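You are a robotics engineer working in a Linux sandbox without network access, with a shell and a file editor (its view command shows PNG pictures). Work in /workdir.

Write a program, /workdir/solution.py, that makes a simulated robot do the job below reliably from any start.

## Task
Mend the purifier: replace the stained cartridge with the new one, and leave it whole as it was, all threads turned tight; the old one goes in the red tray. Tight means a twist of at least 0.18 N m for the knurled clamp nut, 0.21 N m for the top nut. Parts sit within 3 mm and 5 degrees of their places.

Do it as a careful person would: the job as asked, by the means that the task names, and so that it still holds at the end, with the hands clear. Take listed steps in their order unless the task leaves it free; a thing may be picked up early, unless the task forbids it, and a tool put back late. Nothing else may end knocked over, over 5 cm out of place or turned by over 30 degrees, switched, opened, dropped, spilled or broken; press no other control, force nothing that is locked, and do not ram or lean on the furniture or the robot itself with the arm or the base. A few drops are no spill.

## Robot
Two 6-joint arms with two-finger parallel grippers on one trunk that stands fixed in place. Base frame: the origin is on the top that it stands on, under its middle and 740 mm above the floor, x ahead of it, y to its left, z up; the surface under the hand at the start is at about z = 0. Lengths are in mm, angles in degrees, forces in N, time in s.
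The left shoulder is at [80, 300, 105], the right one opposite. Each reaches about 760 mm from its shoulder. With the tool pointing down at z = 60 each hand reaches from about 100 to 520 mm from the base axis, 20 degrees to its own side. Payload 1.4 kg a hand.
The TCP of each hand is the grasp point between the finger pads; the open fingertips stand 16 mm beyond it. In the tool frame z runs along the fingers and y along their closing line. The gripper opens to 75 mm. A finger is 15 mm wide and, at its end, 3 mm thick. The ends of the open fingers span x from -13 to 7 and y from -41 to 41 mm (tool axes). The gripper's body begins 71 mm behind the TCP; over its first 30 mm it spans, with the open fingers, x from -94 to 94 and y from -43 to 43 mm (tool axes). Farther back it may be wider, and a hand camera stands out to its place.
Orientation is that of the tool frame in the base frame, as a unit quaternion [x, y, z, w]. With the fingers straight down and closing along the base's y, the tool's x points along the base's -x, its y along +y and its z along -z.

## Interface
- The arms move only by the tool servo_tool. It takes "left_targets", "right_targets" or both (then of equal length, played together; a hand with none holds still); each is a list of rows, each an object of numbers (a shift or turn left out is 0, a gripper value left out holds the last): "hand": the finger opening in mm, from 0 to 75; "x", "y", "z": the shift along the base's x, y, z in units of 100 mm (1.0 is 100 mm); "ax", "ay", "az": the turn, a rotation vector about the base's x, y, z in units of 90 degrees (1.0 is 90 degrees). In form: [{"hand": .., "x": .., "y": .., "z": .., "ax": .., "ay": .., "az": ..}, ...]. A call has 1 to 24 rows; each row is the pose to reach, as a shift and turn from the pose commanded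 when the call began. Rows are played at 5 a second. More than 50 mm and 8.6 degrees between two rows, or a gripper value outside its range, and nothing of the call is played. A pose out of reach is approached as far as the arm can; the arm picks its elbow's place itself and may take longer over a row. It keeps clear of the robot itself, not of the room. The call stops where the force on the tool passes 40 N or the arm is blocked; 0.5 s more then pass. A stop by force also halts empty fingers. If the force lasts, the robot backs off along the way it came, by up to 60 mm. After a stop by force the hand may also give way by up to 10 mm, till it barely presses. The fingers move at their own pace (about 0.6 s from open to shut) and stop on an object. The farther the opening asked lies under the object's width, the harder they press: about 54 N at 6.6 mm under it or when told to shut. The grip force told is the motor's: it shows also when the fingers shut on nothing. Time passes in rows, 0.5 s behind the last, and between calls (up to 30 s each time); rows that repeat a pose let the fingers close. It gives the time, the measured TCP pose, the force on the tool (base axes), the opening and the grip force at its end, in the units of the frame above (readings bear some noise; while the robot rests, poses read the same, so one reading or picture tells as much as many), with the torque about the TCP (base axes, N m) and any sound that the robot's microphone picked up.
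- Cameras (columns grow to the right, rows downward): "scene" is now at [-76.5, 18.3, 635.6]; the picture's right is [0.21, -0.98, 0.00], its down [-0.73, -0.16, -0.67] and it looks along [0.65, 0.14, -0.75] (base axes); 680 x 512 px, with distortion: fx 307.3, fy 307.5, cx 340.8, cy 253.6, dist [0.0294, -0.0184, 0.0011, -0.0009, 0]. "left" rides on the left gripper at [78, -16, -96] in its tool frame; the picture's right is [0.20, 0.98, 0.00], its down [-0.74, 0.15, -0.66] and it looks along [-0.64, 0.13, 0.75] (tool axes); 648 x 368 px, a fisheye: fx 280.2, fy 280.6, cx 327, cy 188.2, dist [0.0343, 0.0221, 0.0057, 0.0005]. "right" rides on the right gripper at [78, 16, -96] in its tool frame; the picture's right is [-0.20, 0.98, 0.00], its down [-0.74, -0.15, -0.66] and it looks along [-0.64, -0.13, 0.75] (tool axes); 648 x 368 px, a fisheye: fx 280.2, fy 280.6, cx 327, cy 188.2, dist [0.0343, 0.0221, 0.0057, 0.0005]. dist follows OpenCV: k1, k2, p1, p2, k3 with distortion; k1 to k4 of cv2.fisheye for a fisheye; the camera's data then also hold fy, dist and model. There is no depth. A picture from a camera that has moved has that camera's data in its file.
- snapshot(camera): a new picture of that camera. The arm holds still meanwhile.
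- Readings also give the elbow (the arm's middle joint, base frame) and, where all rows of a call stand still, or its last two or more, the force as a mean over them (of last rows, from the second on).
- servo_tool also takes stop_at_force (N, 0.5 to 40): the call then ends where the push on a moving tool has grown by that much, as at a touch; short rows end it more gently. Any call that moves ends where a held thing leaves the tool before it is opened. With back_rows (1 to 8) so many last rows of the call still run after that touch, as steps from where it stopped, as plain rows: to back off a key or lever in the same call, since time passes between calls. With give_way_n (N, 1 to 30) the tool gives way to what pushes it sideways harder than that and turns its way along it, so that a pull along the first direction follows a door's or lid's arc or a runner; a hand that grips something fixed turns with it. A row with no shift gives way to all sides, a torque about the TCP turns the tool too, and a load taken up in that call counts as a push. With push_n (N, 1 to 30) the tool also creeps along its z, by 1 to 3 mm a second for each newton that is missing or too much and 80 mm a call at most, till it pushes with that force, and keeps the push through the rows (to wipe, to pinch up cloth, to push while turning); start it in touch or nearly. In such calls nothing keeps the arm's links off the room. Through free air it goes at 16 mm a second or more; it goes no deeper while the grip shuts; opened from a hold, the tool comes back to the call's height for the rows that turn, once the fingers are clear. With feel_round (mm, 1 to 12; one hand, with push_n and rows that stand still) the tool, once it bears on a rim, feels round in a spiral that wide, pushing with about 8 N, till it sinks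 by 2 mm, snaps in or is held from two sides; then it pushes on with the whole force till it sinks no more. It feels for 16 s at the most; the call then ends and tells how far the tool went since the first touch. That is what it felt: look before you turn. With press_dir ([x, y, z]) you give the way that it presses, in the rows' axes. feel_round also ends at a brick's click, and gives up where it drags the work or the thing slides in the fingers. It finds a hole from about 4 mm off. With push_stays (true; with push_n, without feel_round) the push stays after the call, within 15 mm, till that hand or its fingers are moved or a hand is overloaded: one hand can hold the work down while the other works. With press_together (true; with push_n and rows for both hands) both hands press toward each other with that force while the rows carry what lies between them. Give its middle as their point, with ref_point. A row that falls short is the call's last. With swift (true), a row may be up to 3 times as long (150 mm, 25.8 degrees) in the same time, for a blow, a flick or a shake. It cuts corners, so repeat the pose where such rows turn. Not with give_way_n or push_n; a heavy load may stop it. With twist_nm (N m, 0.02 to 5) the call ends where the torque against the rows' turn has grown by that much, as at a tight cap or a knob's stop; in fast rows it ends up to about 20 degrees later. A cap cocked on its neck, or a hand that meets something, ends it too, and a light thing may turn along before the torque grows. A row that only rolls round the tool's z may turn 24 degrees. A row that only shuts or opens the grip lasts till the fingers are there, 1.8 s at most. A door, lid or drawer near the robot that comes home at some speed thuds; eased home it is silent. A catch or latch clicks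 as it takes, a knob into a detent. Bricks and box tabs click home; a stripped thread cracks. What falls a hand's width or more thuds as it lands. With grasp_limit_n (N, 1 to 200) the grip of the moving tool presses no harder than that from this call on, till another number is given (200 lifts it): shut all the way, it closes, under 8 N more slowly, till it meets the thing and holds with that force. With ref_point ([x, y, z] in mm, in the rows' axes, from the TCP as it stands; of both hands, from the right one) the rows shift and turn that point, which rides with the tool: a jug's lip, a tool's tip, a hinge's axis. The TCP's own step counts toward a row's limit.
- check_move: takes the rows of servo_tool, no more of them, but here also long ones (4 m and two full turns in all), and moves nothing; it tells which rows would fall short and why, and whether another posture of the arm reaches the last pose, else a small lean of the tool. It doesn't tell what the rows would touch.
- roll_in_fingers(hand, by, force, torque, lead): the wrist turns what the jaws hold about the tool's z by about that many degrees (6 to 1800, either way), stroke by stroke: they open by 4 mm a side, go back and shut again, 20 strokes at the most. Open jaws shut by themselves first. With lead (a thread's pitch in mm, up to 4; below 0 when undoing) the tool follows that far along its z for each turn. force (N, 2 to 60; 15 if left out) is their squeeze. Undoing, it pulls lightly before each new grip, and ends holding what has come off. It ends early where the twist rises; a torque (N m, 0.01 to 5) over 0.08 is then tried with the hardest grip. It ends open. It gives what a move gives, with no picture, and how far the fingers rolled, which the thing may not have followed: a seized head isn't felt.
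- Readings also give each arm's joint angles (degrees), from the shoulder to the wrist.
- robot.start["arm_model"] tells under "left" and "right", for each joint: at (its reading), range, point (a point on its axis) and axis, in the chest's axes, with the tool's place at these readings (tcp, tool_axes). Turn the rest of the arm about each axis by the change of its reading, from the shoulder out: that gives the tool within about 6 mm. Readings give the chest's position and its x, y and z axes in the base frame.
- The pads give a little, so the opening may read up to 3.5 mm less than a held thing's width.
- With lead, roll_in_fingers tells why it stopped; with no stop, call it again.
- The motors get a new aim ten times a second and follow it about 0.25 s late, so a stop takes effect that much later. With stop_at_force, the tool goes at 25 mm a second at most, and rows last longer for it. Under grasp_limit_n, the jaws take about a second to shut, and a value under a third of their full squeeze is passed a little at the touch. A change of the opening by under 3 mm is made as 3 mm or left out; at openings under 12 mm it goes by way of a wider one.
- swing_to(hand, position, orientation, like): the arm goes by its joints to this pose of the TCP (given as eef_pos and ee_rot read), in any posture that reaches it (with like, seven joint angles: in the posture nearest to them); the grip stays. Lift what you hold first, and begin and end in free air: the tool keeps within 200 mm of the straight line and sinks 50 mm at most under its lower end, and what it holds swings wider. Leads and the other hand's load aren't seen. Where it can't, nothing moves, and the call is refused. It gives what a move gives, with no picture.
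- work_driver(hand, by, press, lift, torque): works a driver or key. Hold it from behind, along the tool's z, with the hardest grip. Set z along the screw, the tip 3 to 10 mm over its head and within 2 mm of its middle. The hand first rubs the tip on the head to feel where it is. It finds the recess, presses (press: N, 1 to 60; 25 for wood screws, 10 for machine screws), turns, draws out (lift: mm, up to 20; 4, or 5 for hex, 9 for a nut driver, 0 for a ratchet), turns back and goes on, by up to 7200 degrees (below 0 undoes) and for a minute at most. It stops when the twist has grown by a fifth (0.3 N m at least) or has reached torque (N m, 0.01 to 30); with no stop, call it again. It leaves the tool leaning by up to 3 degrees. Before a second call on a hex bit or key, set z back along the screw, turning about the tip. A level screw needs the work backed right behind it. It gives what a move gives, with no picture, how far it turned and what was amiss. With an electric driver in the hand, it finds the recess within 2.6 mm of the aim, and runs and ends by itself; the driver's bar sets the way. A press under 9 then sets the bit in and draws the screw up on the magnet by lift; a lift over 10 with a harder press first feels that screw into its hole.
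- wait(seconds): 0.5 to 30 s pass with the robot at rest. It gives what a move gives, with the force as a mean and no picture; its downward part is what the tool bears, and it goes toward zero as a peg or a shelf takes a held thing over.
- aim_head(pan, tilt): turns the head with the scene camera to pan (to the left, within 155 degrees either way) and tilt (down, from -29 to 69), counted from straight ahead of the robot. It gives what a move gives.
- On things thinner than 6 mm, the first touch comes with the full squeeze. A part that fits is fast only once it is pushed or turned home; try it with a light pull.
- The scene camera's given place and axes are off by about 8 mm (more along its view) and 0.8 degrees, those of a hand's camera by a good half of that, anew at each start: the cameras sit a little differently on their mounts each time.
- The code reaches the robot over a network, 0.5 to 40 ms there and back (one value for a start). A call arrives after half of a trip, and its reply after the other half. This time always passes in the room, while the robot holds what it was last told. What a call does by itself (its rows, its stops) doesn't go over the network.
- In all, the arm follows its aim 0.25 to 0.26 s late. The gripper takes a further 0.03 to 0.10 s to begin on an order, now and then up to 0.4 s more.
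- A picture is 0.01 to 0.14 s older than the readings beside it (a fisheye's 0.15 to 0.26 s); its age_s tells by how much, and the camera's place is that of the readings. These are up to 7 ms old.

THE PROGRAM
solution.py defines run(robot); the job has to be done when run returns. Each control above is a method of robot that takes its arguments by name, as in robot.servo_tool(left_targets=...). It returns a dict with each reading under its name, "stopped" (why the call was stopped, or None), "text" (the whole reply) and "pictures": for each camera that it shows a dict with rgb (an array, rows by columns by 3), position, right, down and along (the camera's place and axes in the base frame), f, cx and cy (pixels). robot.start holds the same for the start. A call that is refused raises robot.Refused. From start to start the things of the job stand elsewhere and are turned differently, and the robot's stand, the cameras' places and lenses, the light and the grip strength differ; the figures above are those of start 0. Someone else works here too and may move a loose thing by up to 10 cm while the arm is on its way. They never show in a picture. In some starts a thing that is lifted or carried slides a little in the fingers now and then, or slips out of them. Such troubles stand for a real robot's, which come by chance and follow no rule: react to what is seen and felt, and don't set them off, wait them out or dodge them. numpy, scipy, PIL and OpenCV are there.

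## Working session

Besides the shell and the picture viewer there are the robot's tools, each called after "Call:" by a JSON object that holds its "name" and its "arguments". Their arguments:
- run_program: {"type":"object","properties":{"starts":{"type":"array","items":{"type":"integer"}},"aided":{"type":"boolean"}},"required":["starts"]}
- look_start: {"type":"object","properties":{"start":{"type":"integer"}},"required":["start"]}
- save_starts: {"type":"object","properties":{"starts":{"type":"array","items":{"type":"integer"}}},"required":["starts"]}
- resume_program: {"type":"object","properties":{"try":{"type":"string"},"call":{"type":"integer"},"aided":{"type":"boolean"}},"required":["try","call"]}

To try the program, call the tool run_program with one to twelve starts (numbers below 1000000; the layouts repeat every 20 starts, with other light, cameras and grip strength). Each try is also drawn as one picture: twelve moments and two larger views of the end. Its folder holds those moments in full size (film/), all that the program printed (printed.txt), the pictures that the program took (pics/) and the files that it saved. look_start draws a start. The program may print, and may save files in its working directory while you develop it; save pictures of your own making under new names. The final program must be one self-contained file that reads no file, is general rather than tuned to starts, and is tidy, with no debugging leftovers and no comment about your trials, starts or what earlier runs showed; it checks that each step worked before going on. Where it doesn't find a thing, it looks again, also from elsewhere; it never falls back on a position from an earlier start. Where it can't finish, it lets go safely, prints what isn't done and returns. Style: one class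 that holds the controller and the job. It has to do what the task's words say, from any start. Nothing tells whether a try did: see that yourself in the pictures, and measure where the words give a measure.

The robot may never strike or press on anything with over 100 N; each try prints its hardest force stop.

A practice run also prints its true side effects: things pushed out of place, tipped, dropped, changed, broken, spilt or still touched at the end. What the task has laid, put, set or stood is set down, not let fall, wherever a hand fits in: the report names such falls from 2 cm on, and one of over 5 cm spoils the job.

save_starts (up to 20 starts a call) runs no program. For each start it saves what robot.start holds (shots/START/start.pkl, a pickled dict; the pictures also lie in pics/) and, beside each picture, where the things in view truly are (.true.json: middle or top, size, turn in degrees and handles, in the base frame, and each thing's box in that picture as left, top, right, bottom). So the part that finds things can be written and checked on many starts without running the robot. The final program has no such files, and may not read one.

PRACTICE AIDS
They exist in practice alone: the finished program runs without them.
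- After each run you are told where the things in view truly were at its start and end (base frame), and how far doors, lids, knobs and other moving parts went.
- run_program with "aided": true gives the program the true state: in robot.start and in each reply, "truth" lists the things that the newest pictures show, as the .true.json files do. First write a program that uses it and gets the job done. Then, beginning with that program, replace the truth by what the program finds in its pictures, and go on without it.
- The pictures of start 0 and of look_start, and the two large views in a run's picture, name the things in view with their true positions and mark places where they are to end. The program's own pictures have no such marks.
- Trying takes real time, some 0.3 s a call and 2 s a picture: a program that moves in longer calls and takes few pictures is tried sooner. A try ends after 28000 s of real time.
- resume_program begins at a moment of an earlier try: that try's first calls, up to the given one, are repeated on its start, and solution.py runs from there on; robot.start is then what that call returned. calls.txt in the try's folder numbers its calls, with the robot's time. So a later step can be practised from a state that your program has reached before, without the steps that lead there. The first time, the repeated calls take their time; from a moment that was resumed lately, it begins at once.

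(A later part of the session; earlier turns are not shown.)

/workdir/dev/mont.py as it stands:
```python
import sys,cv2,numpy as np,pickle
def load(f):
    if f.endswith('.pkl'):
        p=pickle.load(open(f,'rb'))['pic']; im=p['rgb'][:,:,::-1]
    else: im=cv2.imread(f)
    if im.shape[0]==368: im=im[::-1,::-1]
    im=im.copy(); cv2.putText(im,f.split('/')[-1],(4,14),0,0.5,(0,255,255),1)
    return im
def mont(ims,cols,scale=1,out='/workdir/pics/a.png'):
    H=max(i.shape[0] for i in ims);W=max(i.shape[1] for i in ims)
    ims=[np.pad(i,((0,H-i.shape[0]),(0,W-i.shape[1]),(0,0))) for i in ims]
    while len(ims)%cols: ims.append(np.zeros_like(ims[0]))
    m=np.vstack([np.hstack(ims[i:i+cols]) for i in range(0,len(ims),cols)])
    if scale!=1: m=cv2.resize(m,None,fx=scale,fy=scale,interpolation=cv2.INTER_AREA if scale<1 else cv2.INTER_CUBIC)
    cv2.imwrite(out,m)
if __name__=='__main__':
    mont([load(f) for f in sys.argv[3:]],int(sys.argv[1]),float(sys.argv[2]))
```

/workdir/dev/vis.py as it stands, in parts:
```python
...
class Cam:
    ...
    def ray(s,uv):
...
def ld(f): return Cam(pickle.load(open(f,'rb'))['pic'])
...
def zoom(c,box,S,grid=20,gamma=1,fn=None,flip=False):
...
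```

View /workdir/pics/a.png

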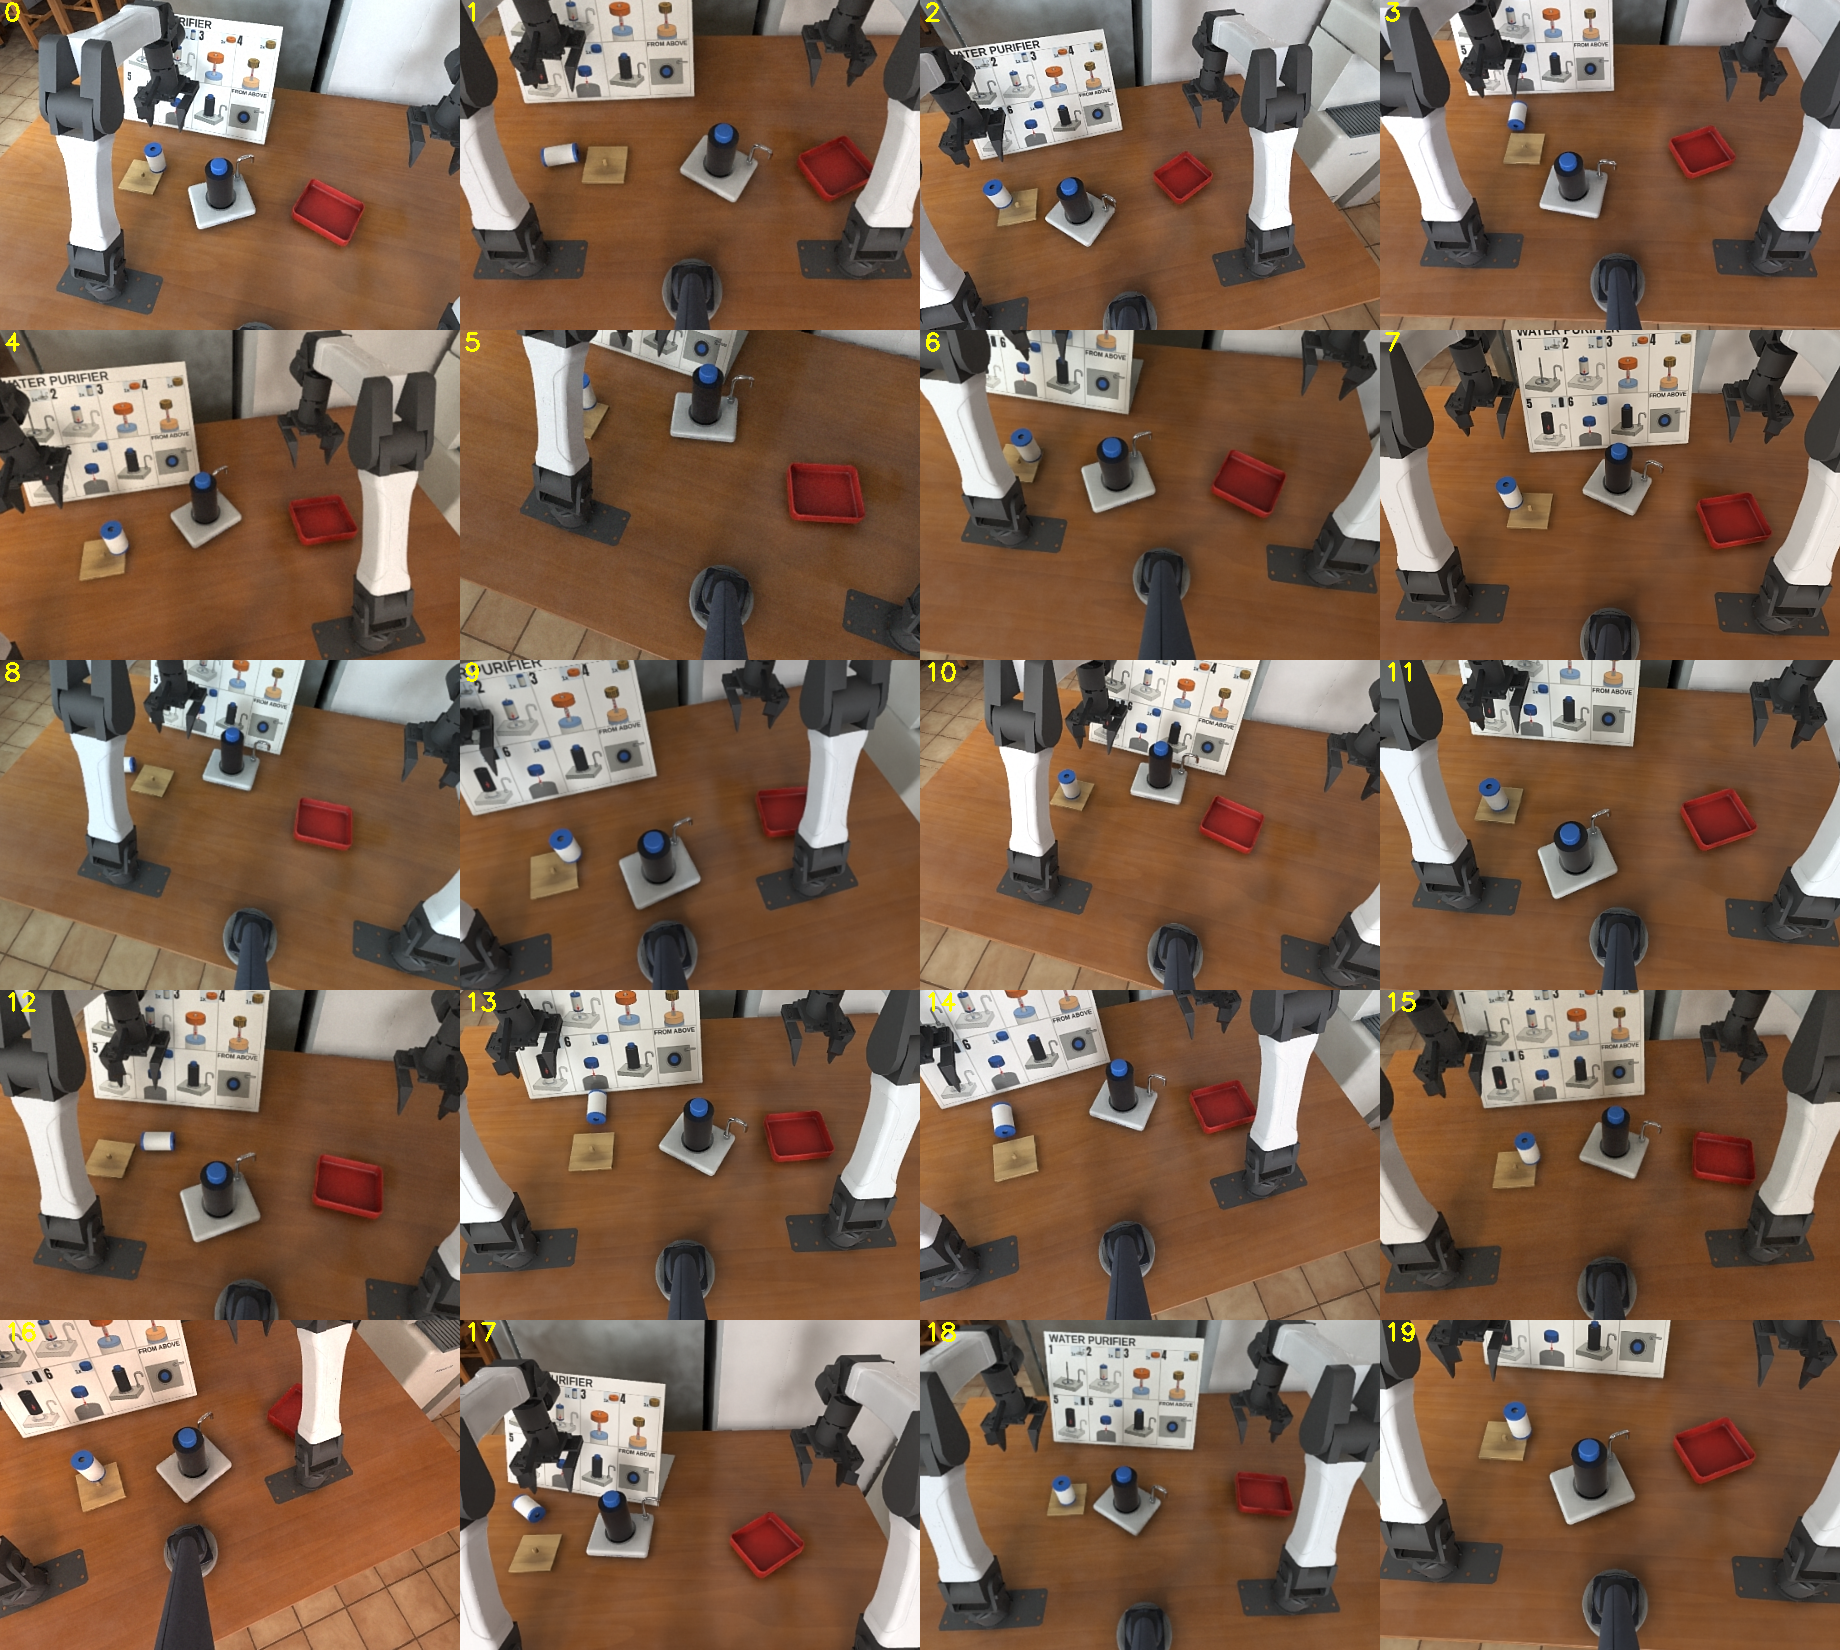

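```bash
cd /workdir/dev; ls ../runs/005_start8/*.pkl | xargs -n1 basename | tr '\n' ' '; python - <<'E'
from vis import *
from mont import mont
import glob
from scipy.spatial import ConvexHull
ims=[]
for k in range(4):
    d=pickle.load(open(f'../runs/005_start8/g{k}.pkl','rb')); c=Cam(d['pic']); l=d['last']
    print(k,c.fish,l['left_eef_pos'],l['right_eef_pos'],l['left_gripper_width'],l['right_gripper_width'])
    ims.append(cv2.resize(c.rgb[:,:,::-1][::-1,::-1] if c.fish else c.rgb[:,:,::-1],None,fx=1.4,fy=1.4))
mont(ims,2)
for f in sorted(glob.glob('../runs/010_start0/*.pkl'))[::2]:
    d=pickle.load(open(f,'rb')); c=Cam(d['pic'])
    uv=np.array(np.meshgrid(np.arange(5,c.rgb.shape[1],6),np.arange(5,c.rgb.shape[0],6))).reshape(2,-1).T
    r=c.ray(uv); px=c.rgb[uv[:,1],uv[:,0]].astype(float)+1
    m=(r[:,2]<-.6)&(px[:,1]/px[:,0]>.5)&(px[:,1]/px[:,0]<.76)&(px[:,2]/px[:,0]>.25)&(px[:,2]/px[:,0]<.6)
    t=np.median(px[m],0); print(f.split('/')[-1],m.sum(),t,t/t[0],end=' | ')
print()
for s in (6,16,9): 
    d=pickle.load(open(f'../shots/{s}/start.pkl','rb')); print(s,d['left_eef_pos'],d['right_eef_pos'])
print(d['arm_model']['left'])
E
```

```text
g0.pkl g1.pkl g2.pkl g3.pkl left_w0.pkl left_w15.pkl left_w35.pkl left_w55.pkl left_w75.pkl right_w0.pkl right_w15.pkl right_w35.pkl right_w55.pkl right_w75.pkl 0 True [250.6, -8.2, 219.1] [249.5, -120.9, 250.6] 75.0 75.0
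1 True [250.4, -10.0, 218.5] [249.4, -120.8, 250.7] 75.0 75.0
2 True [249.2, -10.5, 221.0] [249.4, -120.7, 250.7] 75.0 75.0
3 True [249.6, -10.6, 220.2] [249.4, -120.6, 250.8] 0.0 75.0
h0.pkl 1056 [121.  80.  50.] [1.   0.66 0.41] | h2.pkl 1080 [108.5  70.   44. ] [1.   0.65 0.41] | i0.pkl 975 [118.  78.  49.] [1.   0.66 0.42] | i2.pkl 1093 [103.  67.  42.] [1.   0.65 0.41] | k0.pkl 1126 [116.  76.  48.] [1.   0.66 0.41] | k10.pkl 1146 [109.  71.  44.] [1.   0.65 0.4 ] | k12.pkl 842 [121.  79.  49.] [1.   0.65 0.4 ] | k14.pkl 327 [128.  84.  51.] [1.   0.66 0.4 ] | k16.pkl 1019 [133.  86.  52.] [1.   0.65 0.39] | k18.pkl 897 [132.  87.  58.] [1.   0.66 0.44] | k3.pkl 1079 [138.  91.  58.] [1.   0.66 0.42] | k5.pkl 1131 [133.  89.  58.] [1.   0.67 0.44] | k7.pkl 1150 [127.  85.  56.] [1.   0.67 0.44] | k9.pkl 1657 [121.  79.  49.] [1.   0.65 0.4 ] | pc1.pkl 842 [126.  78.  49.] [1.   0.62 0.39] | pd0.pkl 1503 [137.  89.  52.] [1.   0.65 0.38] | pd2.pkl 1235 [136.  88.  52.] [1.   0.65 0.38] | pn1.pkl 1412 [120.  82.  51.] [1.   0.68 0.42] | s1.pkl 2488 [137.  95.  65.] [1.   0.69 0.47] | 
6 [398.1, 296.5, 146.2] [398.0, -296.5, 119.7]
16 [397.6, 297.0, 125.0] [398.2, -296.9, 120.1]
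9 [397.0, 296.9, 130.7] [398.0, -297.0, 120.9]
{'at': [0.38, 26.24, 0.01, 71.17, 84.11, 89.82, 0.35], 'range': [[-148.0, 173.0], [-88.0, 118.0], [0.0, 0.0], [2.0, 175.0], [-88.0, 88.0], [2.0, 178.0], [-118.0, 118.0]], 'point': [[60.0, 300.0, -40.9], [80.0, 299.8, 0.0], [80.0, 299.8, 0.0], [196.7, 299.1, 236.8], [447.4, 297.4, 264.7], [484.9, 297.2, 189.7], [444.5, 297.3, 155.5]], 'axis': [[0.0, 0.0, -1.0], [0.0067, 1.0, 0.0], [0.0, 0.0, 0.0], [0.0067, 1.0, 0.0], [0.0067, 1.0, 0.0], [0.9996, -0.0067, -0.0266], [0.0266, 0.0029, 0.9996]], 'slides': [False, False, False, False, False, False, False], 'tcp': [397.0, 297.0, 25.7], 'tool_axes': [[-0.9996, 0.0006, 0.0266], [0.0005, 1.0, -0.0029], [-0.0266, -0.0029, -0.9996]]}
```

View /workdir/pics/a.png

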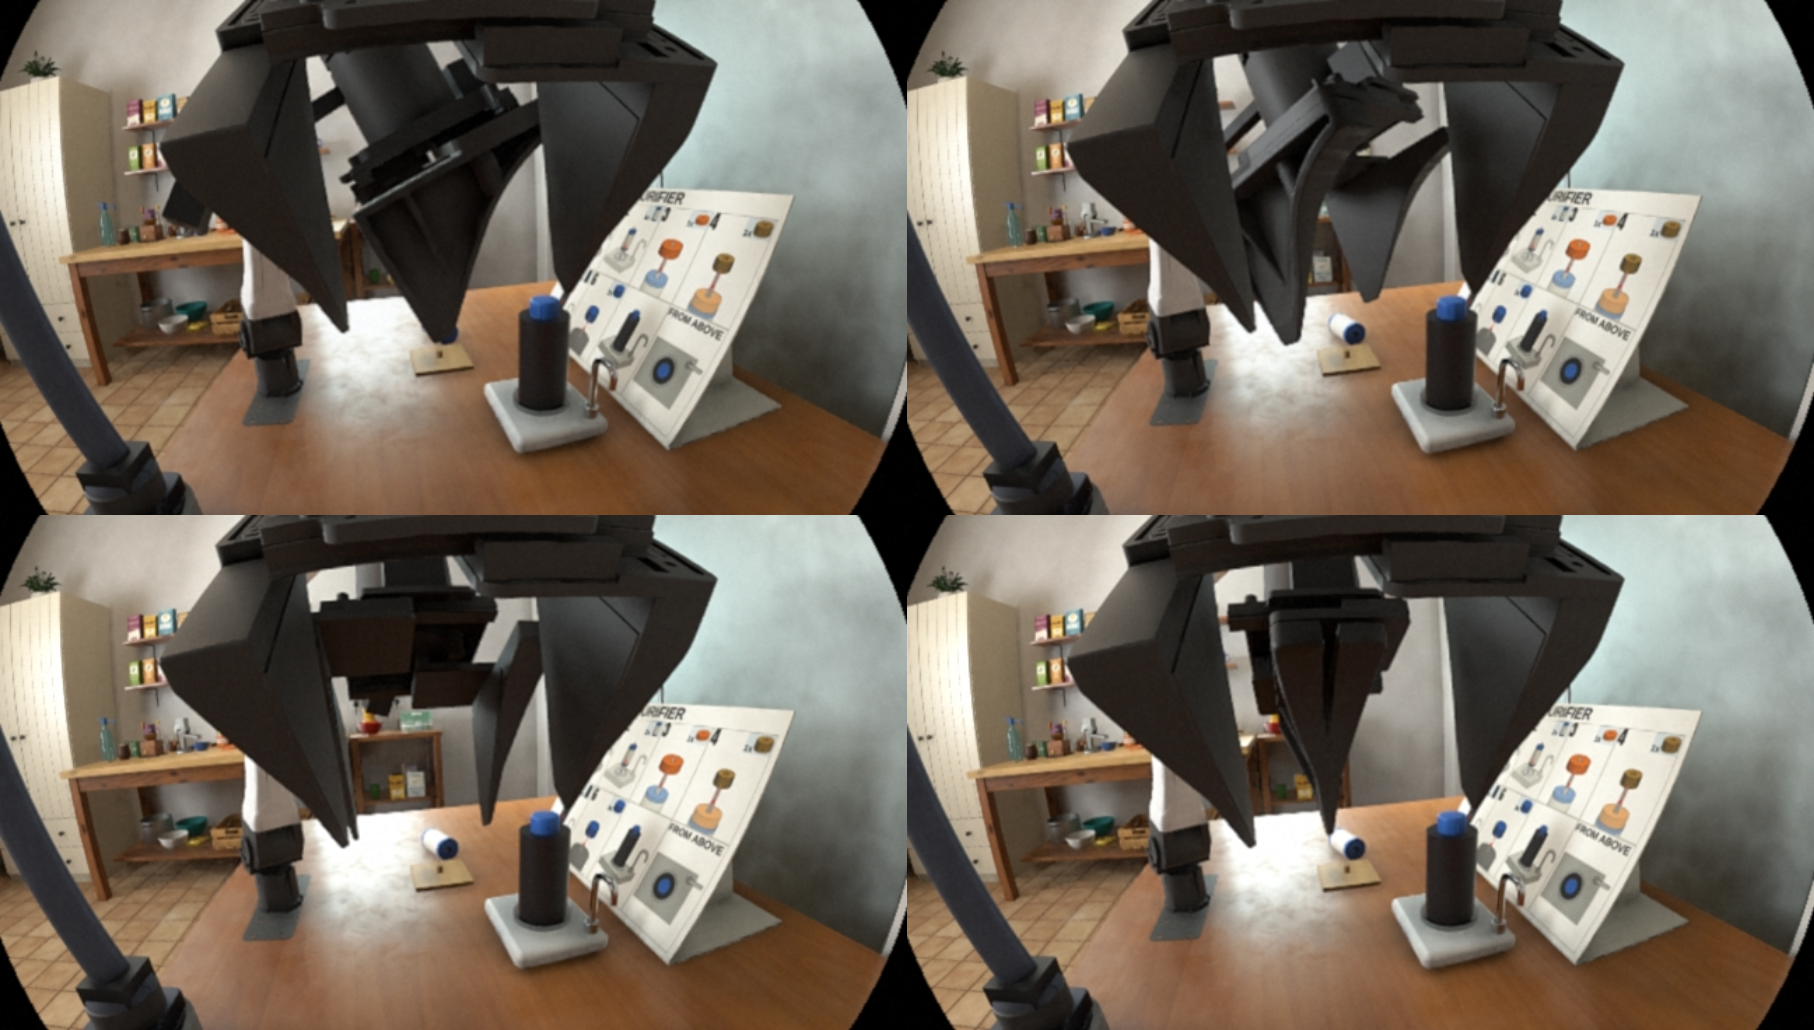

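```bash
mkdir -p /workdir/src; cd /workdir/src; cat > a_head.py <<'E'
"""Replace the stained cartridge of a water purifier with a two-armed robot.

The purifier is a stack on a rod: cartridge, pressure disc, clamp nut, housing, top nut.
The parts come off one by one and are parked on the table, the old cartridge goes in the
red tray, and the stack is rebuilt round the new one.

The arms' readings are millimetres and degrees off, so every step is aimed by the hand's
camera: models of the things are fitted to the edges in its pictures, and each sight of
the purifier also refines a model of that arm's error.

Lengths are in mm and angles in degrees. A pose is a 4 x 4 matrix in the base frame.
"""
from types import SimpleNamespace as Record

import cv2
import numpy as np
from numpy.linalg import inv, norm
from scipy.spatial.transform import Rotation


# ---------------------------------------------------------------- geometry

UP = np.array([0.0, 0.0, 1.0])


def unit(vectors):
    return vectors / (norm(vectors, axis=-1, keepdims=True) + 1e-12)


def wrapped(angle):
    return (angle + 180) % 360 - 180


def bearing(vector):
    return np.degrees(np.arctan2(vector[1], vector[0]))


def pose(position=(0, 0, 0), turn=(0, 0, 0)):
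    """The pose with this position and rotation vector."""
    result = np.eye(4)
    result[:3, :3] = cv2.Rodrigues(np.radians(np.asarray(turn, float)))[0]
    result[:3, 3] = position
    return result


def turn_of(transform):
    return Rotation.from_matrix(transform[:3, :3]).as_rotvec(degrees=True)


def moved(transform, points):
    return np.asarray(points) @ transform[:3, :3].T + transform[:3, 3]


def nudged(transform, change, pivot):
    """Shift by change[:3] and turn by change[3:] about the pivot."""
    return pose(pivot + change[:3], change[3:]) @ pose(-pivot) @ transform


def tilt_of(transform):
    return np.degrees(np.arccos(np.clip(transform[2, 2], -1, 1)))


def circle(radius, height, count=48):
    angles = np.linspace(0, 2 * np.pi, count, endpoint=False)
    return np.c_[radius * np.cos(angles), radius * np.sin(angles), np.full(count, height)]


def cylinder(radius, low, high, colour, fillet=0.0, hole=0.0):
    """A solid is a convex core swollen by a fillet, with a signed distance function."""
    inner = radius - fillet

    def distance(points):
        across = np.hypot(points[..., 0], points[..., 1]) - inner
        along = np.abs(points[..., 2] - (low + high) / 2) - (high - low) / 2 + fillet
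        outside = np.hypot(np.maximum(across, 0), np.maximum(along, 0))
        return outside + np.minimum(np.maximum(across, along), 0) - fillet

    core = np.vstack([circle(inner, low + fillet), circle(inner, high - fillet)])
    mouths = [(circle(hole, high, 16), UP), (circle(hole, low, 16), -UP)] if hole else []
    return Record(core=core, fillet=fillet, colour=colour, distance=distance, mouths=mouths)


def box(low, high, colour, fillet=0.0):
    low, high = np.array(low, float) + fillet, np.array(high, float) - fillet

    def distance(points):
        beyond = np.maximum(low - points, points - high)
        return norm(np.maximum(beyond, 0), axis=-1) + np.minimum(beyond.max(-1), 0) - fillet

    core = np.array(np.meshgrid(*zip(low, high))).reshape(3, -1).T
    return Record(core=core, fillet=fillet, colour=colour, distance=distance, mouths=[])


def shifted(solid, offset):
    return Record(core=solid.core + offset, fillet=solid.fillet, colour=solid.colour,
                  distance=lambda points: solid.distance(points - offset),
                  mouths=[(rim + offset, facing) for rim, facing in solid.mouths])

E
cat > b_things.py <<'E'

# ---------------------------------------------------------------- the things

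def cartridge(body, ends):
    return [cylinder(21, 29, 35, ends, 0.5, hole=6.5), cylinder(19.5, -29, 29, body),
            cylinder(21, -35, -29, ends, 0.5, hole=6.5)]


def part(solids, radius, height, seat, grip, width, lead=0.0):
    """A part's origin is its middle. seat: the height of its underside in the purifier;
    grip: how far under its top it is gripped; width: what the fingers then read."""
    return Record(solids=solids, radius=radius, height=height, seat=seat, grip=grip, width=width, lead=lead)


PARTS = {
    "top nut": part([cylinder(16.4, -9, 9, "blue", 1.5)], 16, 18, 134, 4.5, 30.5, lead=1.0),
    "housing": part([cylinder(29, -55, 55, "black", 1.0)], 29, 110, 24, 22, 57),
    "clamp nut": part([cylinder(13, -7, 7, "brass", 0.5, hole=4)], 13, 14, 106, 1.5, 24, lead=1.25),
    "disc": part([cylinder(20, -6, 6, "orange", 0.3, hole=4.7)], 20, 12, 94, 0, 36.5),
    "old cartridge": part(cartridge(None, "slate"), 21, 70, 24, 14, 38),
    "new cartridge": part(cartridge("white", "blue"), 21, 70, 24, 14, 38),
}
ROD_TIP = 144.0
FOOT = box([-69.6, -56.3, 0], [69.6, 56.3, 22.8], "white", 9.5)
COLLAR = cylinder(36, 22, 30, None)
SPIGOT = cylinder(5.7, 24, 32, "blue")
ROD = [cylinder(4, 32, 116, None), cylinder(3, 116, ROD_TIP, None, 1.0)]
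SPOUT = box([45, 25, 0], [100, 55, 112], None)
TRAY = box([-65, -55, 0], [65, 55, 30], "red", 8)
BOARD = box([-45, -45, 0], [45, 45, 8], "wood")


# ---------------------------------------------------------------- the hands

HANDS = ("left", "right")
GRIP_POINT = np.array([-1.5, 0.0, 7.0])
MOUNTS = {"left": pose([78.3, -16.2, -96.1], [-34.38, -27.93, 74.69]),
          "right": pose([78.3, 16.2, -96.1], [-29.5, -36.25, 96.82])}
# Corners of a finger's outline in tool axes; y counts outward from its pad.
FINGER_BACK = np.array([[6.4, 0.2, 14.2], [7.2, 2.75, 14.2], [7.2, 7.6, -13.3], [7.4, 23.3, -51.4]])
FINGER_FRONT = np.array([[6.4, 0.2, 14.2], [-4.6, -0.15, 13.15], [-32.9, 0.95, -18.6]])


def finger_distance(points, opening):
    """About how far points in tool axes lie outside the fingers and the gripper's body."""
    x, y, z = points[..., 0], np.abs(points[..., 1]) - opening / 2, points[..., 2]
    thickness = np.interp(z, [-70, -51, -13.3, 14.2], [25, 23.3, 7.6, 2.7])
    finger = np.max([z - 14.2, x - 7.2, 0.75 * (0.89 * (z - 13.2) - 4.6 - x), -y, y - thickness], axis=0)
    return np.minimum(finger, np.max([z + 68, x - 25, np.abs(points[..., 1]) - 65], axis=0))

E
cd ../dev; python - <<'E'
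from vis import *
from mont import mont
ims=[]
for f,box in (('010_start0/k11',(230,40,400,270)),('010_start0/h1',(230,60,400,290)),('010_start0/pn0',(250,100,420,330)),('009_start0/g3',(230,40,400,270)),('008_start0/c1',(230,40,400,270)),('010_start0/pn1',(478,100,648,330))):
    try: c=ld(f'../runs/{f}.pkl')
    except Exception as e: print(e); continue
    ims.append(zoom(c,box,3,flip=True))
mont(ims,3)
E
ls ../runs/008_start0/*.pkl ../runs/009_start0/*.pkl | xargs -n1 basename | tr '\n' ' '
```

```text
c0.pkl c1.pkl c10.pkl c2.pkl c3.pkl c4.pkl c5.pkl c6.pkl c7.pkl c8.pkl c9.pkl d188.pkl d189.pkl d190.pkl d192.pkl d194.pkl f0.pkl f1.pkl f2.pkl g0.pkl g1.pkl g2.pkl g3.pkl 
```

View /workdir/pics/a.png

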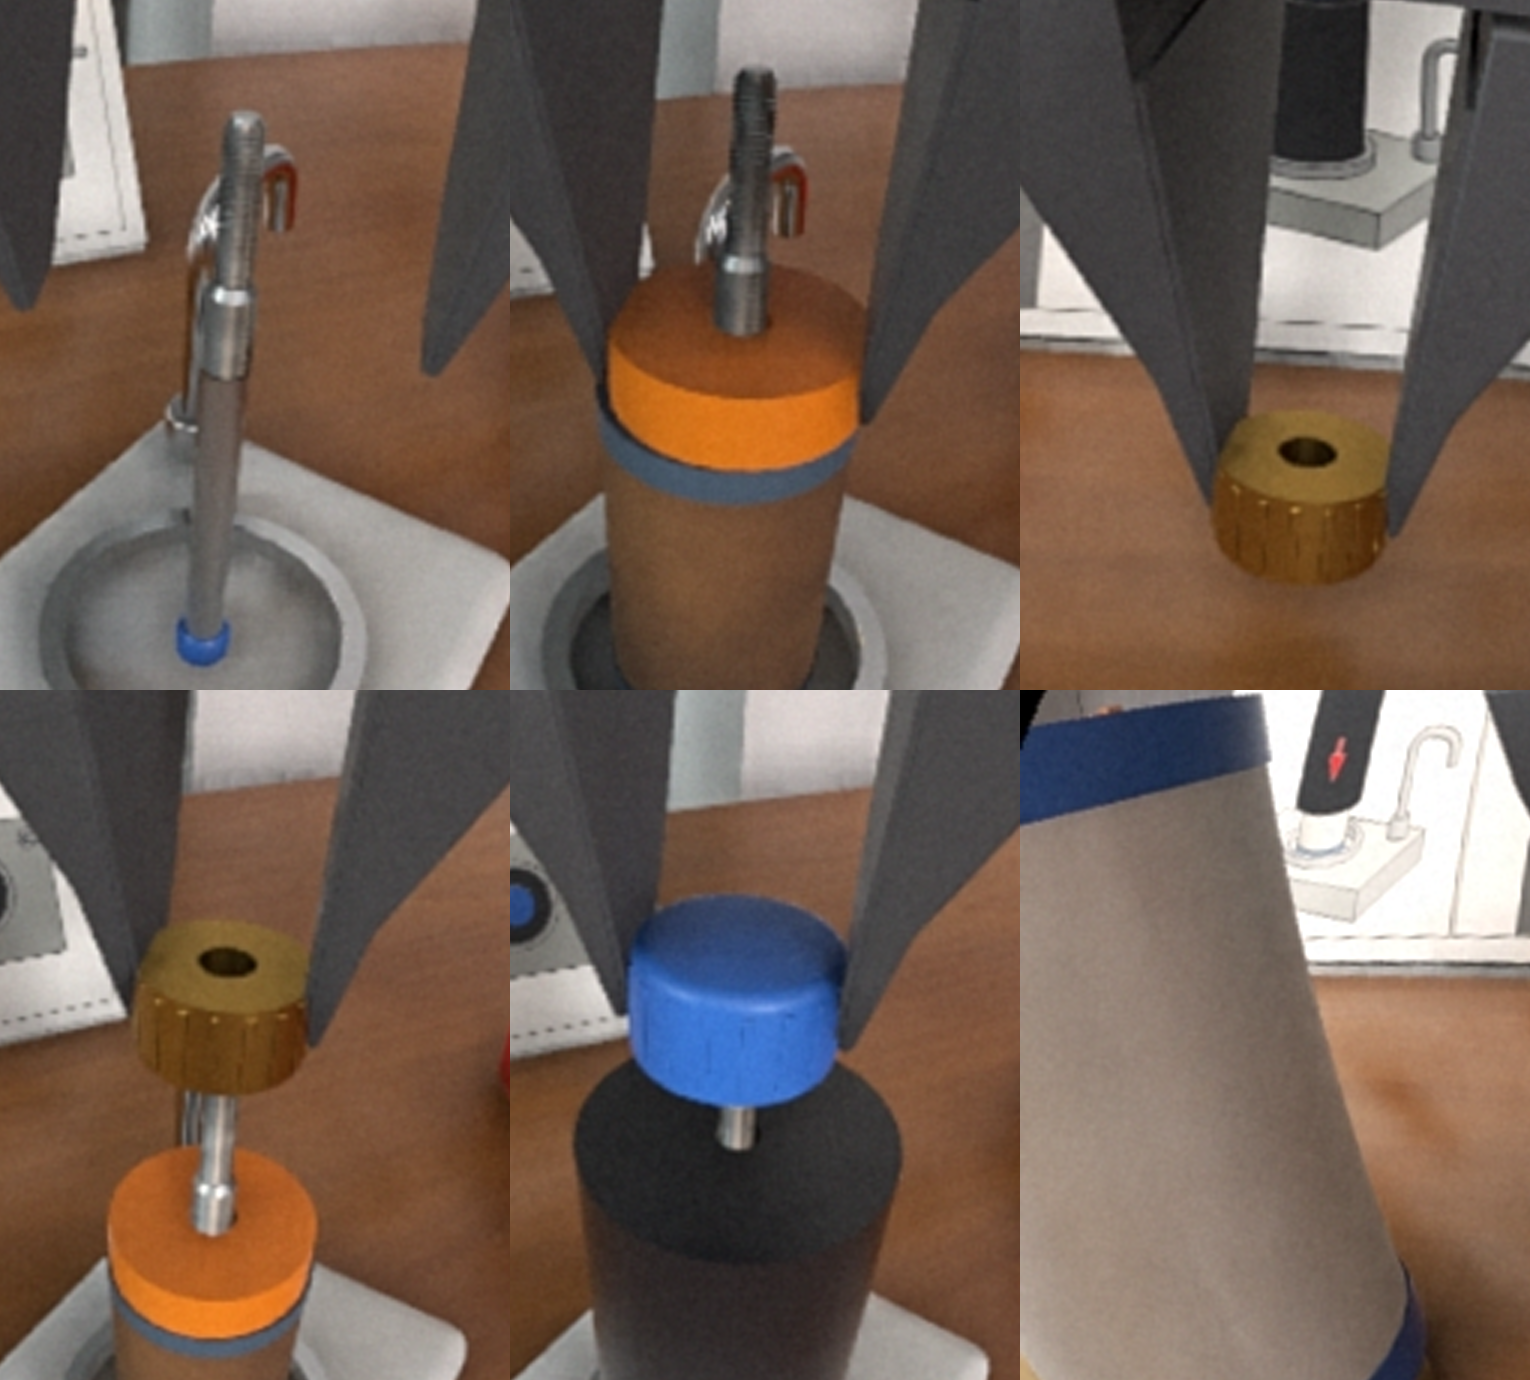

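```bash
cd /workdir/src; python - <<'E'
import re
s=open('a_head.py').read()
s=s.replace('''    mouths = [(circle(hole, high, 16), UP), (circle(hole, low, 16), -UP)] if hole else []
    return Record(core=core, fillet=fillet, colour=colour, distance=distance, mouths=mouths)
''','''    rims = [(circle(size, height, 24), facing) for size in rims for height, facing in ((high, UP), (low, -UP))]
    return Record(core=core, fillet=fillet, colour=colour, distance=distance, rims=rims)
''').replace('fillet=0.0, hole=0.0):\n    """A solid is a convex core swollen by a fillet, with a signed distance function."""','fillet=0.0, rims=()):\n    """A solid is a convex core swollen by a fillet. rims: the radii of sharp edges on its faces."""')
s=s.replace('distance=distance, mouths=[])','distance=distance, rims=[])')
s=s[:s.index('def shifted')]+'''def raised(solid, height):
    offset = height * UP
    return Record(core=solid.core + offset, fillet=solid.fillet, colour=solid.colour,
                  distance=lambda points: solid.distance(points - offset),
                  rims=[(rim + offset, facing) for rim, facing in solid.rims])

'''
open('a_head.py','w').write(s)
s=open('b_things.py').read()
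s=s.replace('ends, 0.5, hole=6.5)','ends, rims=(6.5, 21))').replace('"brass", 0.5, hole=4)','"brass", rims=(4, 13))').replace('"orange", 0.3, hole=4.7)','"orange", rims=(4.7, 20))').replace('"black", 1.0)','"black", rims=(29,))')
open('b_things.py','w').write(s)
E
cat > c_vision.py <<'E'

# ---------------------------------------------------------------- cameras and colours

TABLE_RGB = np.array([125.0, 82.0, 50.0])
# How things look once a picture is balanced to give the table the colour above.
SHADES = {
    "table": [(125, 82, 50), (70, 45, 27), (160, 115, 85), (140, 85, 40)],
    "wood": [(170, 135, 85), (110, 88, 55)],
    "white": [(200, 200, 195), (135, 135, 130), (150, 132, 115)],
    "black": [(30, 30, 30), (62, 62, 62), (58, 48, 44)],
    "blue": [(45, 95, 190), (22, 42, 90), (75, 115, 180)],
    "slate": [(75, 90, 105), (48, 58, 68)],
    "orange": [(225, 122, 28), (195, 108, 42), (135, 70, 22)],
    "brass": [(150, 114, 50), (110, 82, 32), (105, 68, 20), (65, 43, 12)],
    "red": [(160, 42, 38), (90, 20, 18), (190, 80, 72)],
}


def colour_features(rgb):
    red, green, blue = np.moveaxis(np.log(np.asarray(rgb, np.float32) + 6), -1, 0)
    return np.stack([(red - green) / 0.06, (blue - green) / 0.09, (red + green + blue) / 0.75], -1)


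def colour_maps(image):
    """For each colour, how likely each pixel is to show it."""
    features = colour_features(np.maximum(cv2.GaussianBlur(image, (0, 0), 0.8), 0))
    maps = {name: sum((1 + np.sum((features - shade) ** 2, -1) / 8) ** -5 for shade in colour_features(shades))
            for name, shades in SHADES.items()}
    total = sum(maps.values())
    return {name: weight / total for name, weight in maps.items()}


def lens_of(picture):
    return Record(focal=np.array([picture["f"], picture["fy"]]), centre=np.array([picture["cx"], picture["cy"]]),
                  dist=np.array(picture["dist"], float), fisheye=picture["model"] == "fisheye")


def given_pose(picture):
    result = pose(picture["position"])
    result[:3, :3] = Rotation.from_matrix(np.array([picture[k] for k in ("right", "down", "along")]).T).as_matrix()
    return result


def pixels(view, points):
    """Where points of the base frame show in the view."""
    local, k = (points - view.pose[:3, 3]) @ view.pose[:3, :3], view.lens.dist
    if view.lens.fisheye:
        across = np.hypot(local[..., 0], local[..., 1]) + 1e-9
        angle = np.arctan2(across, local[..., 2])
        flat = local[..., :2] * (angle * np.polyval([*k[::-1], 1], angle ** 2) / across)[..., None]
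    else:
        x, y = np.clip(np.moveaxis(local[..., :2] / np.maximum(local[..., 2:], 1), -1, 0), -1.6, 1.6)
        square = x * x + y * y
        gain = np.polyval([k[4], k[1], k[0], 1], square)
        flat = np.stack([x * gain + 2 * k[2] * x * y + k[3] * (square + 2 * x * x),
                         y * gain + 2 * k[3] * x * y + k[2] * (square + 2 * y * y)], -1)
    return flat * view.lens.focal + view.lens.centre


def rays(view, spots):
    """The directions in the base frame that these pixels look along."""
    flat = (np.asarray(spots, float) - view.lens.centre) / view.lens.focal
    if view.lens.fisheye:
        angles = np.linspace(0, 1.6, 400)
        angle = np.interp(norm(flat, axis=1), angles * np.polyval([*view.lens.dist[::-1], 1], angles ** 2), angles)
        local = np.c_[unit(flat) * np.sin(angle)[:, None], np.cos(angle)]
    else:
        local = np.c_[cv2.undistortPoints(flat[:, None], np.eye(3), view.lens.dist)[:, 0], np.ones(len(flat))]
    return unit(local) @ view.pose[:3, :3].T


def sampled(image, spots):
    spots = np.asarray(spots, np.float32)
    grid = spots if spots.ndim == 3 else spots[None]
    values = cv2.remap(image, grid[..., 0], grid[..., 1], cv2.INTER_LINEAR, borderMode=cv2.BORDER_CONSTANT)
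    return values if spots.ndim == 3 else values[0]


def in_frame(view, spots, margin=4):
    height, width = view.image.shape[:2]
    inside = np.all((spots > margin) & (spots < [width - 1 - margin, height - 1 - margin]), -1)
    return inside & (norm((spots - view.lens.centre) / view.lens.focal, axis=-1) < 1.1)


def make_view(picture, camera_pose, tool=None, opening=0.0):
    """A picture with the pose of its camera, balanced on the colour of the table."""
    view = Record(lens=lens_of(picture), pose=camera_pose, tool=tool, opening=opening)
    image = picture["rgb"].astype(np.float32)
    spots = np.mgrid[3:image.shape[1]:6, 3:image.shape[0]:6].reshape(2, -1).T
    colours = image[spots[:, 1], spots[:, 0]] + 1
    ratios = colours[:, 1:] / colours[:, :1]
    table = np.all((ratios > [0.5, 0.25]) & (ratios < [0.76, 0.58]), 1) & (rays(view, spots)[:, 2] < -0.6)
    if table.sum() > 100:
        image *= (TABLE_RGB / np.median(colours[table], 0)).astype(np.float32)
    view.image = cv2.GaussianBlur(image, (0, 0), 0.5)
    view.colours = colour_maps(image)
    return view


# ---------------------------------------------------------------- fitting models to edges

def silhouette(solid, eye, spacing):
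    """Points along the solid's outline as seen from the eye, with tangents and outward normals."""
    middle = solid.core.mean(0)
    sight, offsets = unit(middle - eye), solid.core - eye
    across = unit(np.cross(sight, [0.3, 0.5, 0.8]))
    flat = offsets @ np.c_[across, np.cross(sight, across)] / np.maximum(offsets @ sight, 1)[:, None]
    corners = solid.core[cv2.convexHull(flat.astype(np.float32), returnPoints=False)[:, 0]]
    sides = np.roll(corners, -1, 0) - corners
    normals = unit(np.cross(corners - eye, sides))
    normals *= np.sign(np.sum(normals * (corners - middle), 1))[:, None]
    counts = np.maximum(1, np.round(norm(sides, axis=1) / spacing)).astype(int)
    side = np.repeat(np.arange(len(counts)), counts)
    share = np.concatenate([(np.arange(count) + 0.5) / count for count in counts])[:, None]
    return corners[side] + share * sides[side] + solid.fillet * normals[side], unit(sides)[side], normals[side]


def unhidden(view, points, screens):
    """Which points are hidden neither by the fingers nor by the screens, pairs of pose and solids."""
    toward = view.pose[:3, 3] - points
    reach = norm(toward, axis=1)[:, None]
    steps = np.arange(2.5, min(reach.max(), 420), 2.5)
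    path = points[:, None] + unit(toward)[:, None] * np.minimum(steps, reach)[..., None]
    clear = in_frame(view, pixels(view, points))
    for placed, solids in screens:
        local = moved(inv(placed), path)
        for solid in solids:
            clear &= solid.distance(local).min(1) > 0.2
    if view.tool is not None:
        clear &= finger_distance(moved(inv(view.tool), path), view.opening).min(1) > 1.0
    return clear


def model_edges(view, solids, placed, screens, with_rims):
    """The edges of a body that the view should show, in the body's axes."""
    eye, edges = moved(inv(placed), view.pose[:3, 3]), []
    for solid in solids:
        lines = [(*silhouette(solid, eye, max(2.0, norm(eye) / 90)), solid.colour)]
        for rim, facing in solid.rims if with_rims else []:
            if (eye - rim[0]) @ facing > 0:
                outward = unit(rim - rim.mean(0))
                inner = (solid.distance(rim + outward) < 0.5) | (outward @ unit(eye - rim.mean(0)) > 0.2)
                lines.append((rim[inner], np.cross(UP, outward)[inner], outward[inner], None))
        others = [(placed, [other for other in solids if other is not solid]), *screens]
        for points, tangents, normals, colour in lines:
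            seen = unhidden(view, moved(placed, points), others) if len(points) else []
            if np.any(seen):
                edges.append(Record(points=points[seen], tangents=tangents[seen], normals=normals[seen], colour=colour))
    return edges


def match_edge(view, edge, placed, reach):
    """Search across an edge for where it is in the picture: spots, normals and weights."""
    spots = pixels(view, moved(placed, edge.points))
    along = unit(pixels(view, moved(placed, edge.points + 0.05 * edge.tangents)) - spots)
    across = along[:, ::-1] * [-1, 1]
    across *= np.sign(np.sum(across * (pixels(view, moved(placed, edge.points + 0.1 * edge.normals)) - spots), 1))[:, None]
    offsets = np.arange(-reach - 3, reach + 3.1, 0.5)
    line = spots[:, None] + offsets[:, None] * across[:, None]
    profile = sum(sampled(view.image, line + step * along[:, None]) for step in (-1, 0, 1)) / 3
    contrast = 10 * norm(profile[:, 8:-4] - profile[:, 4:-8], axis=2) / np.sqrt(profile[:, 6:-6].mean(2) + 40)
    score, offsets = contrast, offsets[6:-6]
    if edge.colour:
        likeness = sampled(view.colours[edge.colour], line)
        score = contrast * (0.15 + likeness[:, :-12]) * (1.2 - likeness[:, 12:])
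    rows = np.arange(len(spots))
    rough = np.argmax(np.minimum(score, 30 + 0.2 * score) * np.exp(-0.5 * (offsets / reach) ** 2), 1)
    best = np.argmax(contrast * (np.abs(np.arange(len(offsets)) - rough[:, None]) <= 2), 1).clip(1, len(offsets) - 2)
    before, peak, after = (contrast[rows, best + step] for step in (-1, 0, 1))
    shift = offsets[best] + 0.25 * np.clip((before - after) / np.minimum(before - 2 * peak + after, -1e-6), -2, 2)
    weights = np.clip((score[rows, rough] - 4) / 14, 0, 1) * (peak >= np.maximum(before, after))
    return spots + shift[:, None] * across, across, weights


def fit_edges(view, edges_at, start, prior, pivot, reaches):
    """Fit a body's pose to the picture, given the covariance of its shift and its turn about the pivot.

    support is the share of its visible edges that were found where they should be."""
    change, stiffness = np.zeros(6), inv(prior)
    result = Record(pose=start, change=change, covariance=prior, support=0.0, count=0)
    for reach in reaches:
        edges = edges_at(result.pose, reach)
        if not edges:
            return Record(pose=start, change=np.zeros(6), covariance=prior, support=0.0, count=0)
        points = np.vstack([edge.points for edge in edges])
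        spots, across, weights = map(np.concatenate, zip(*(match_edge(view, e, result.pose, reach) for e in edges)))

        def misses(trial):
            return np.sum((pixels(view, moved(nudged(start, trial, pivot), points)) - spots) * across, 1)

        for width in (0.5, 0.3, 0.2, 0.2):
            miss = misses(change)
            slopes = np.array([misses(change + 0.01 * axis) - miss for axis in np.eye(6)]).T / 0.01
            trust = weights / (1 + (miss / (width * reach + 0.2)) ** 2) / (0.4 * reach + 0.2) ** 2
            covariance = inv(slopes.T @ (trust[:, None] * slopes) + stiffness)
            change = change - covariance @ (slopes.T @ (trust * miss) + stiffness @ change)
        found = (weights > 0.2) & (np.abs(misses(change)) < 1.0)
        result = Record(pose=nudged(start, change, pivot), change=change, covariance=covariance,
                        support=found.mean(), count=int(found.sum()))
    return result


def fit_body(view, solids, start, prior, screens=(), pivot=None, reaches=(10, 7, 5, 3, 2, 2)):
    return fit_edges(view, lambda placed, reach: model_edges(view, solids, placed, screens, reach <= 3),
                     start, prior, start[:3, 3] if pivot is None else pivot, reaches)


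def spread(shift, turn, axes=np.eye(4)):
    """The covariance of a shift and a turn with these deviations along these axes."""
    frame = np.kron(np.eye(2), axes[:3, :3])
    return frame @ np.diag(np.r_[np.broadcast_to(shift, 3), np.broadcast_to(turn, 3)] ** 2.0) @ frame.T


def finger_edges(view):
    """The outline of both fingers in tool axes."""
    eye, edges = moved(inv(view.tool), view.pose[:3, 3]), []
    for side in (-1, 1):
        lines = [(FINGER_BACK, 1, (3, 14, 16))]
        if view.opening / 2 - side * eye[1] > 10:
            lines.append((FINGER_FRONT, -1, (4, 24)))
        for corners, outward, counts in lines:
            corners = (corners + [0, view.opening / 2, 0]) * [1, side, 1]
            for first, last, count in zip(corners, corners[1:], counts):
                share = np.linspace(0.25, 0.75, count) if count < 5 else np.linspace(0.08, 0.85, count)
                edges.append(Record(points=first + share[:, None] * (last - first), colour="black",
                                    tangents=np.tile(unit(last - first), (count, 1)),
                                    normals=np.tile([0, outward * side, 0] if count > 3 else UP, (count, 1))))
    return edges

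E
cat > ../dev/T.py <<'E'
"offline helpers on top of the sources"
import sys,pickle,glob,json,os,time
src=''.join(open(f).read() for f in sorted(glob.glob('/workdir/src/[a-z]_*.py')))
exec(compile(src,'/workdir/dev/_all.py','exec')); open('/workdir/dev/_all.py','w').write(src)
np.set_printoptions(precision=2, suppress=True, linewidth=170)
from mont import mont
def readpose(l,h):
    T=pose(l[h+'_eef_pos']); T[:3,:3]=Rotation.from_quat(l[h+'_ee_rot']).as_matrix(); return T
def overlay(view,items,S=2,box=None,flip=None):
    im=cv2.resize(np.clip(view.image[:,:,::-1],0,255).astype('uint8'),None,fx=S,fy=S,interpolation=cv2.INTER_CUBIC)
    for edges,T in items:
        for e in edges:
            q,n,w=match_edge(view,e,T,2); uv=pixels(view,moved(T,e.points)); ok=(w>.2)&(np.abs(np.sum((uv-q)*n,1))<1)
            for p,o in zip(uv,ok): cv2.circle(im,tuple(np.int32((p+.5)*S)),1,(0,255,0) if o else (255,0,255),-1)
    if box: im=im[box[1]*S:box[3]*S,box[0]*S:box[2]*S]
    return im[::-1,::-1].copy() if (view.lens.fisheye if flip is None else flip) else im
PAL=dict(table=(40,70,110),wood=(120,200,200),white=(255,255,255),black=(0,0,0),blue=(255,0,0),slate=(255,255,0),orange=(0,140,255),brass=(0,255,0),red=(0,0,255))
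def classes(view):
    im=sum(view.colours[k][...,None]*np.array(PAL.get(k,(255,0,255))) for k in view.colours).astype('uint8')
    return im[::-1,::-1].copy() if view.lens.fisheye else im
E
cd ../dev; cat > t1.py <<'E'
from T import *
ims=[]
for f in ('010_start0/h0','010_start0/pn0','010_start0/k3','008_start0/f2','005_start8/g0','010_start0/s1'):
    d=pickle.load(open(f'../runs/{f}.pkl','rb')); t=time.time(); v=make_view(d['pic'],given_pose(d['pic'])); print(time.time()-t)
    a=overlay(v,[],1); c=classes(v)
    if not v.lens.fisheye: a=a[100:468,16:664]; c=c[100:468,16:664]
    ims.append(np.vstack([a,c]))
mont(ims,3)
E
python t1.py
```

```text
0.17901825904846191
0.17794561386108398
0.16376590728759766
0.16973304748535156
0.15831637382507324
0.2520124912261963
```

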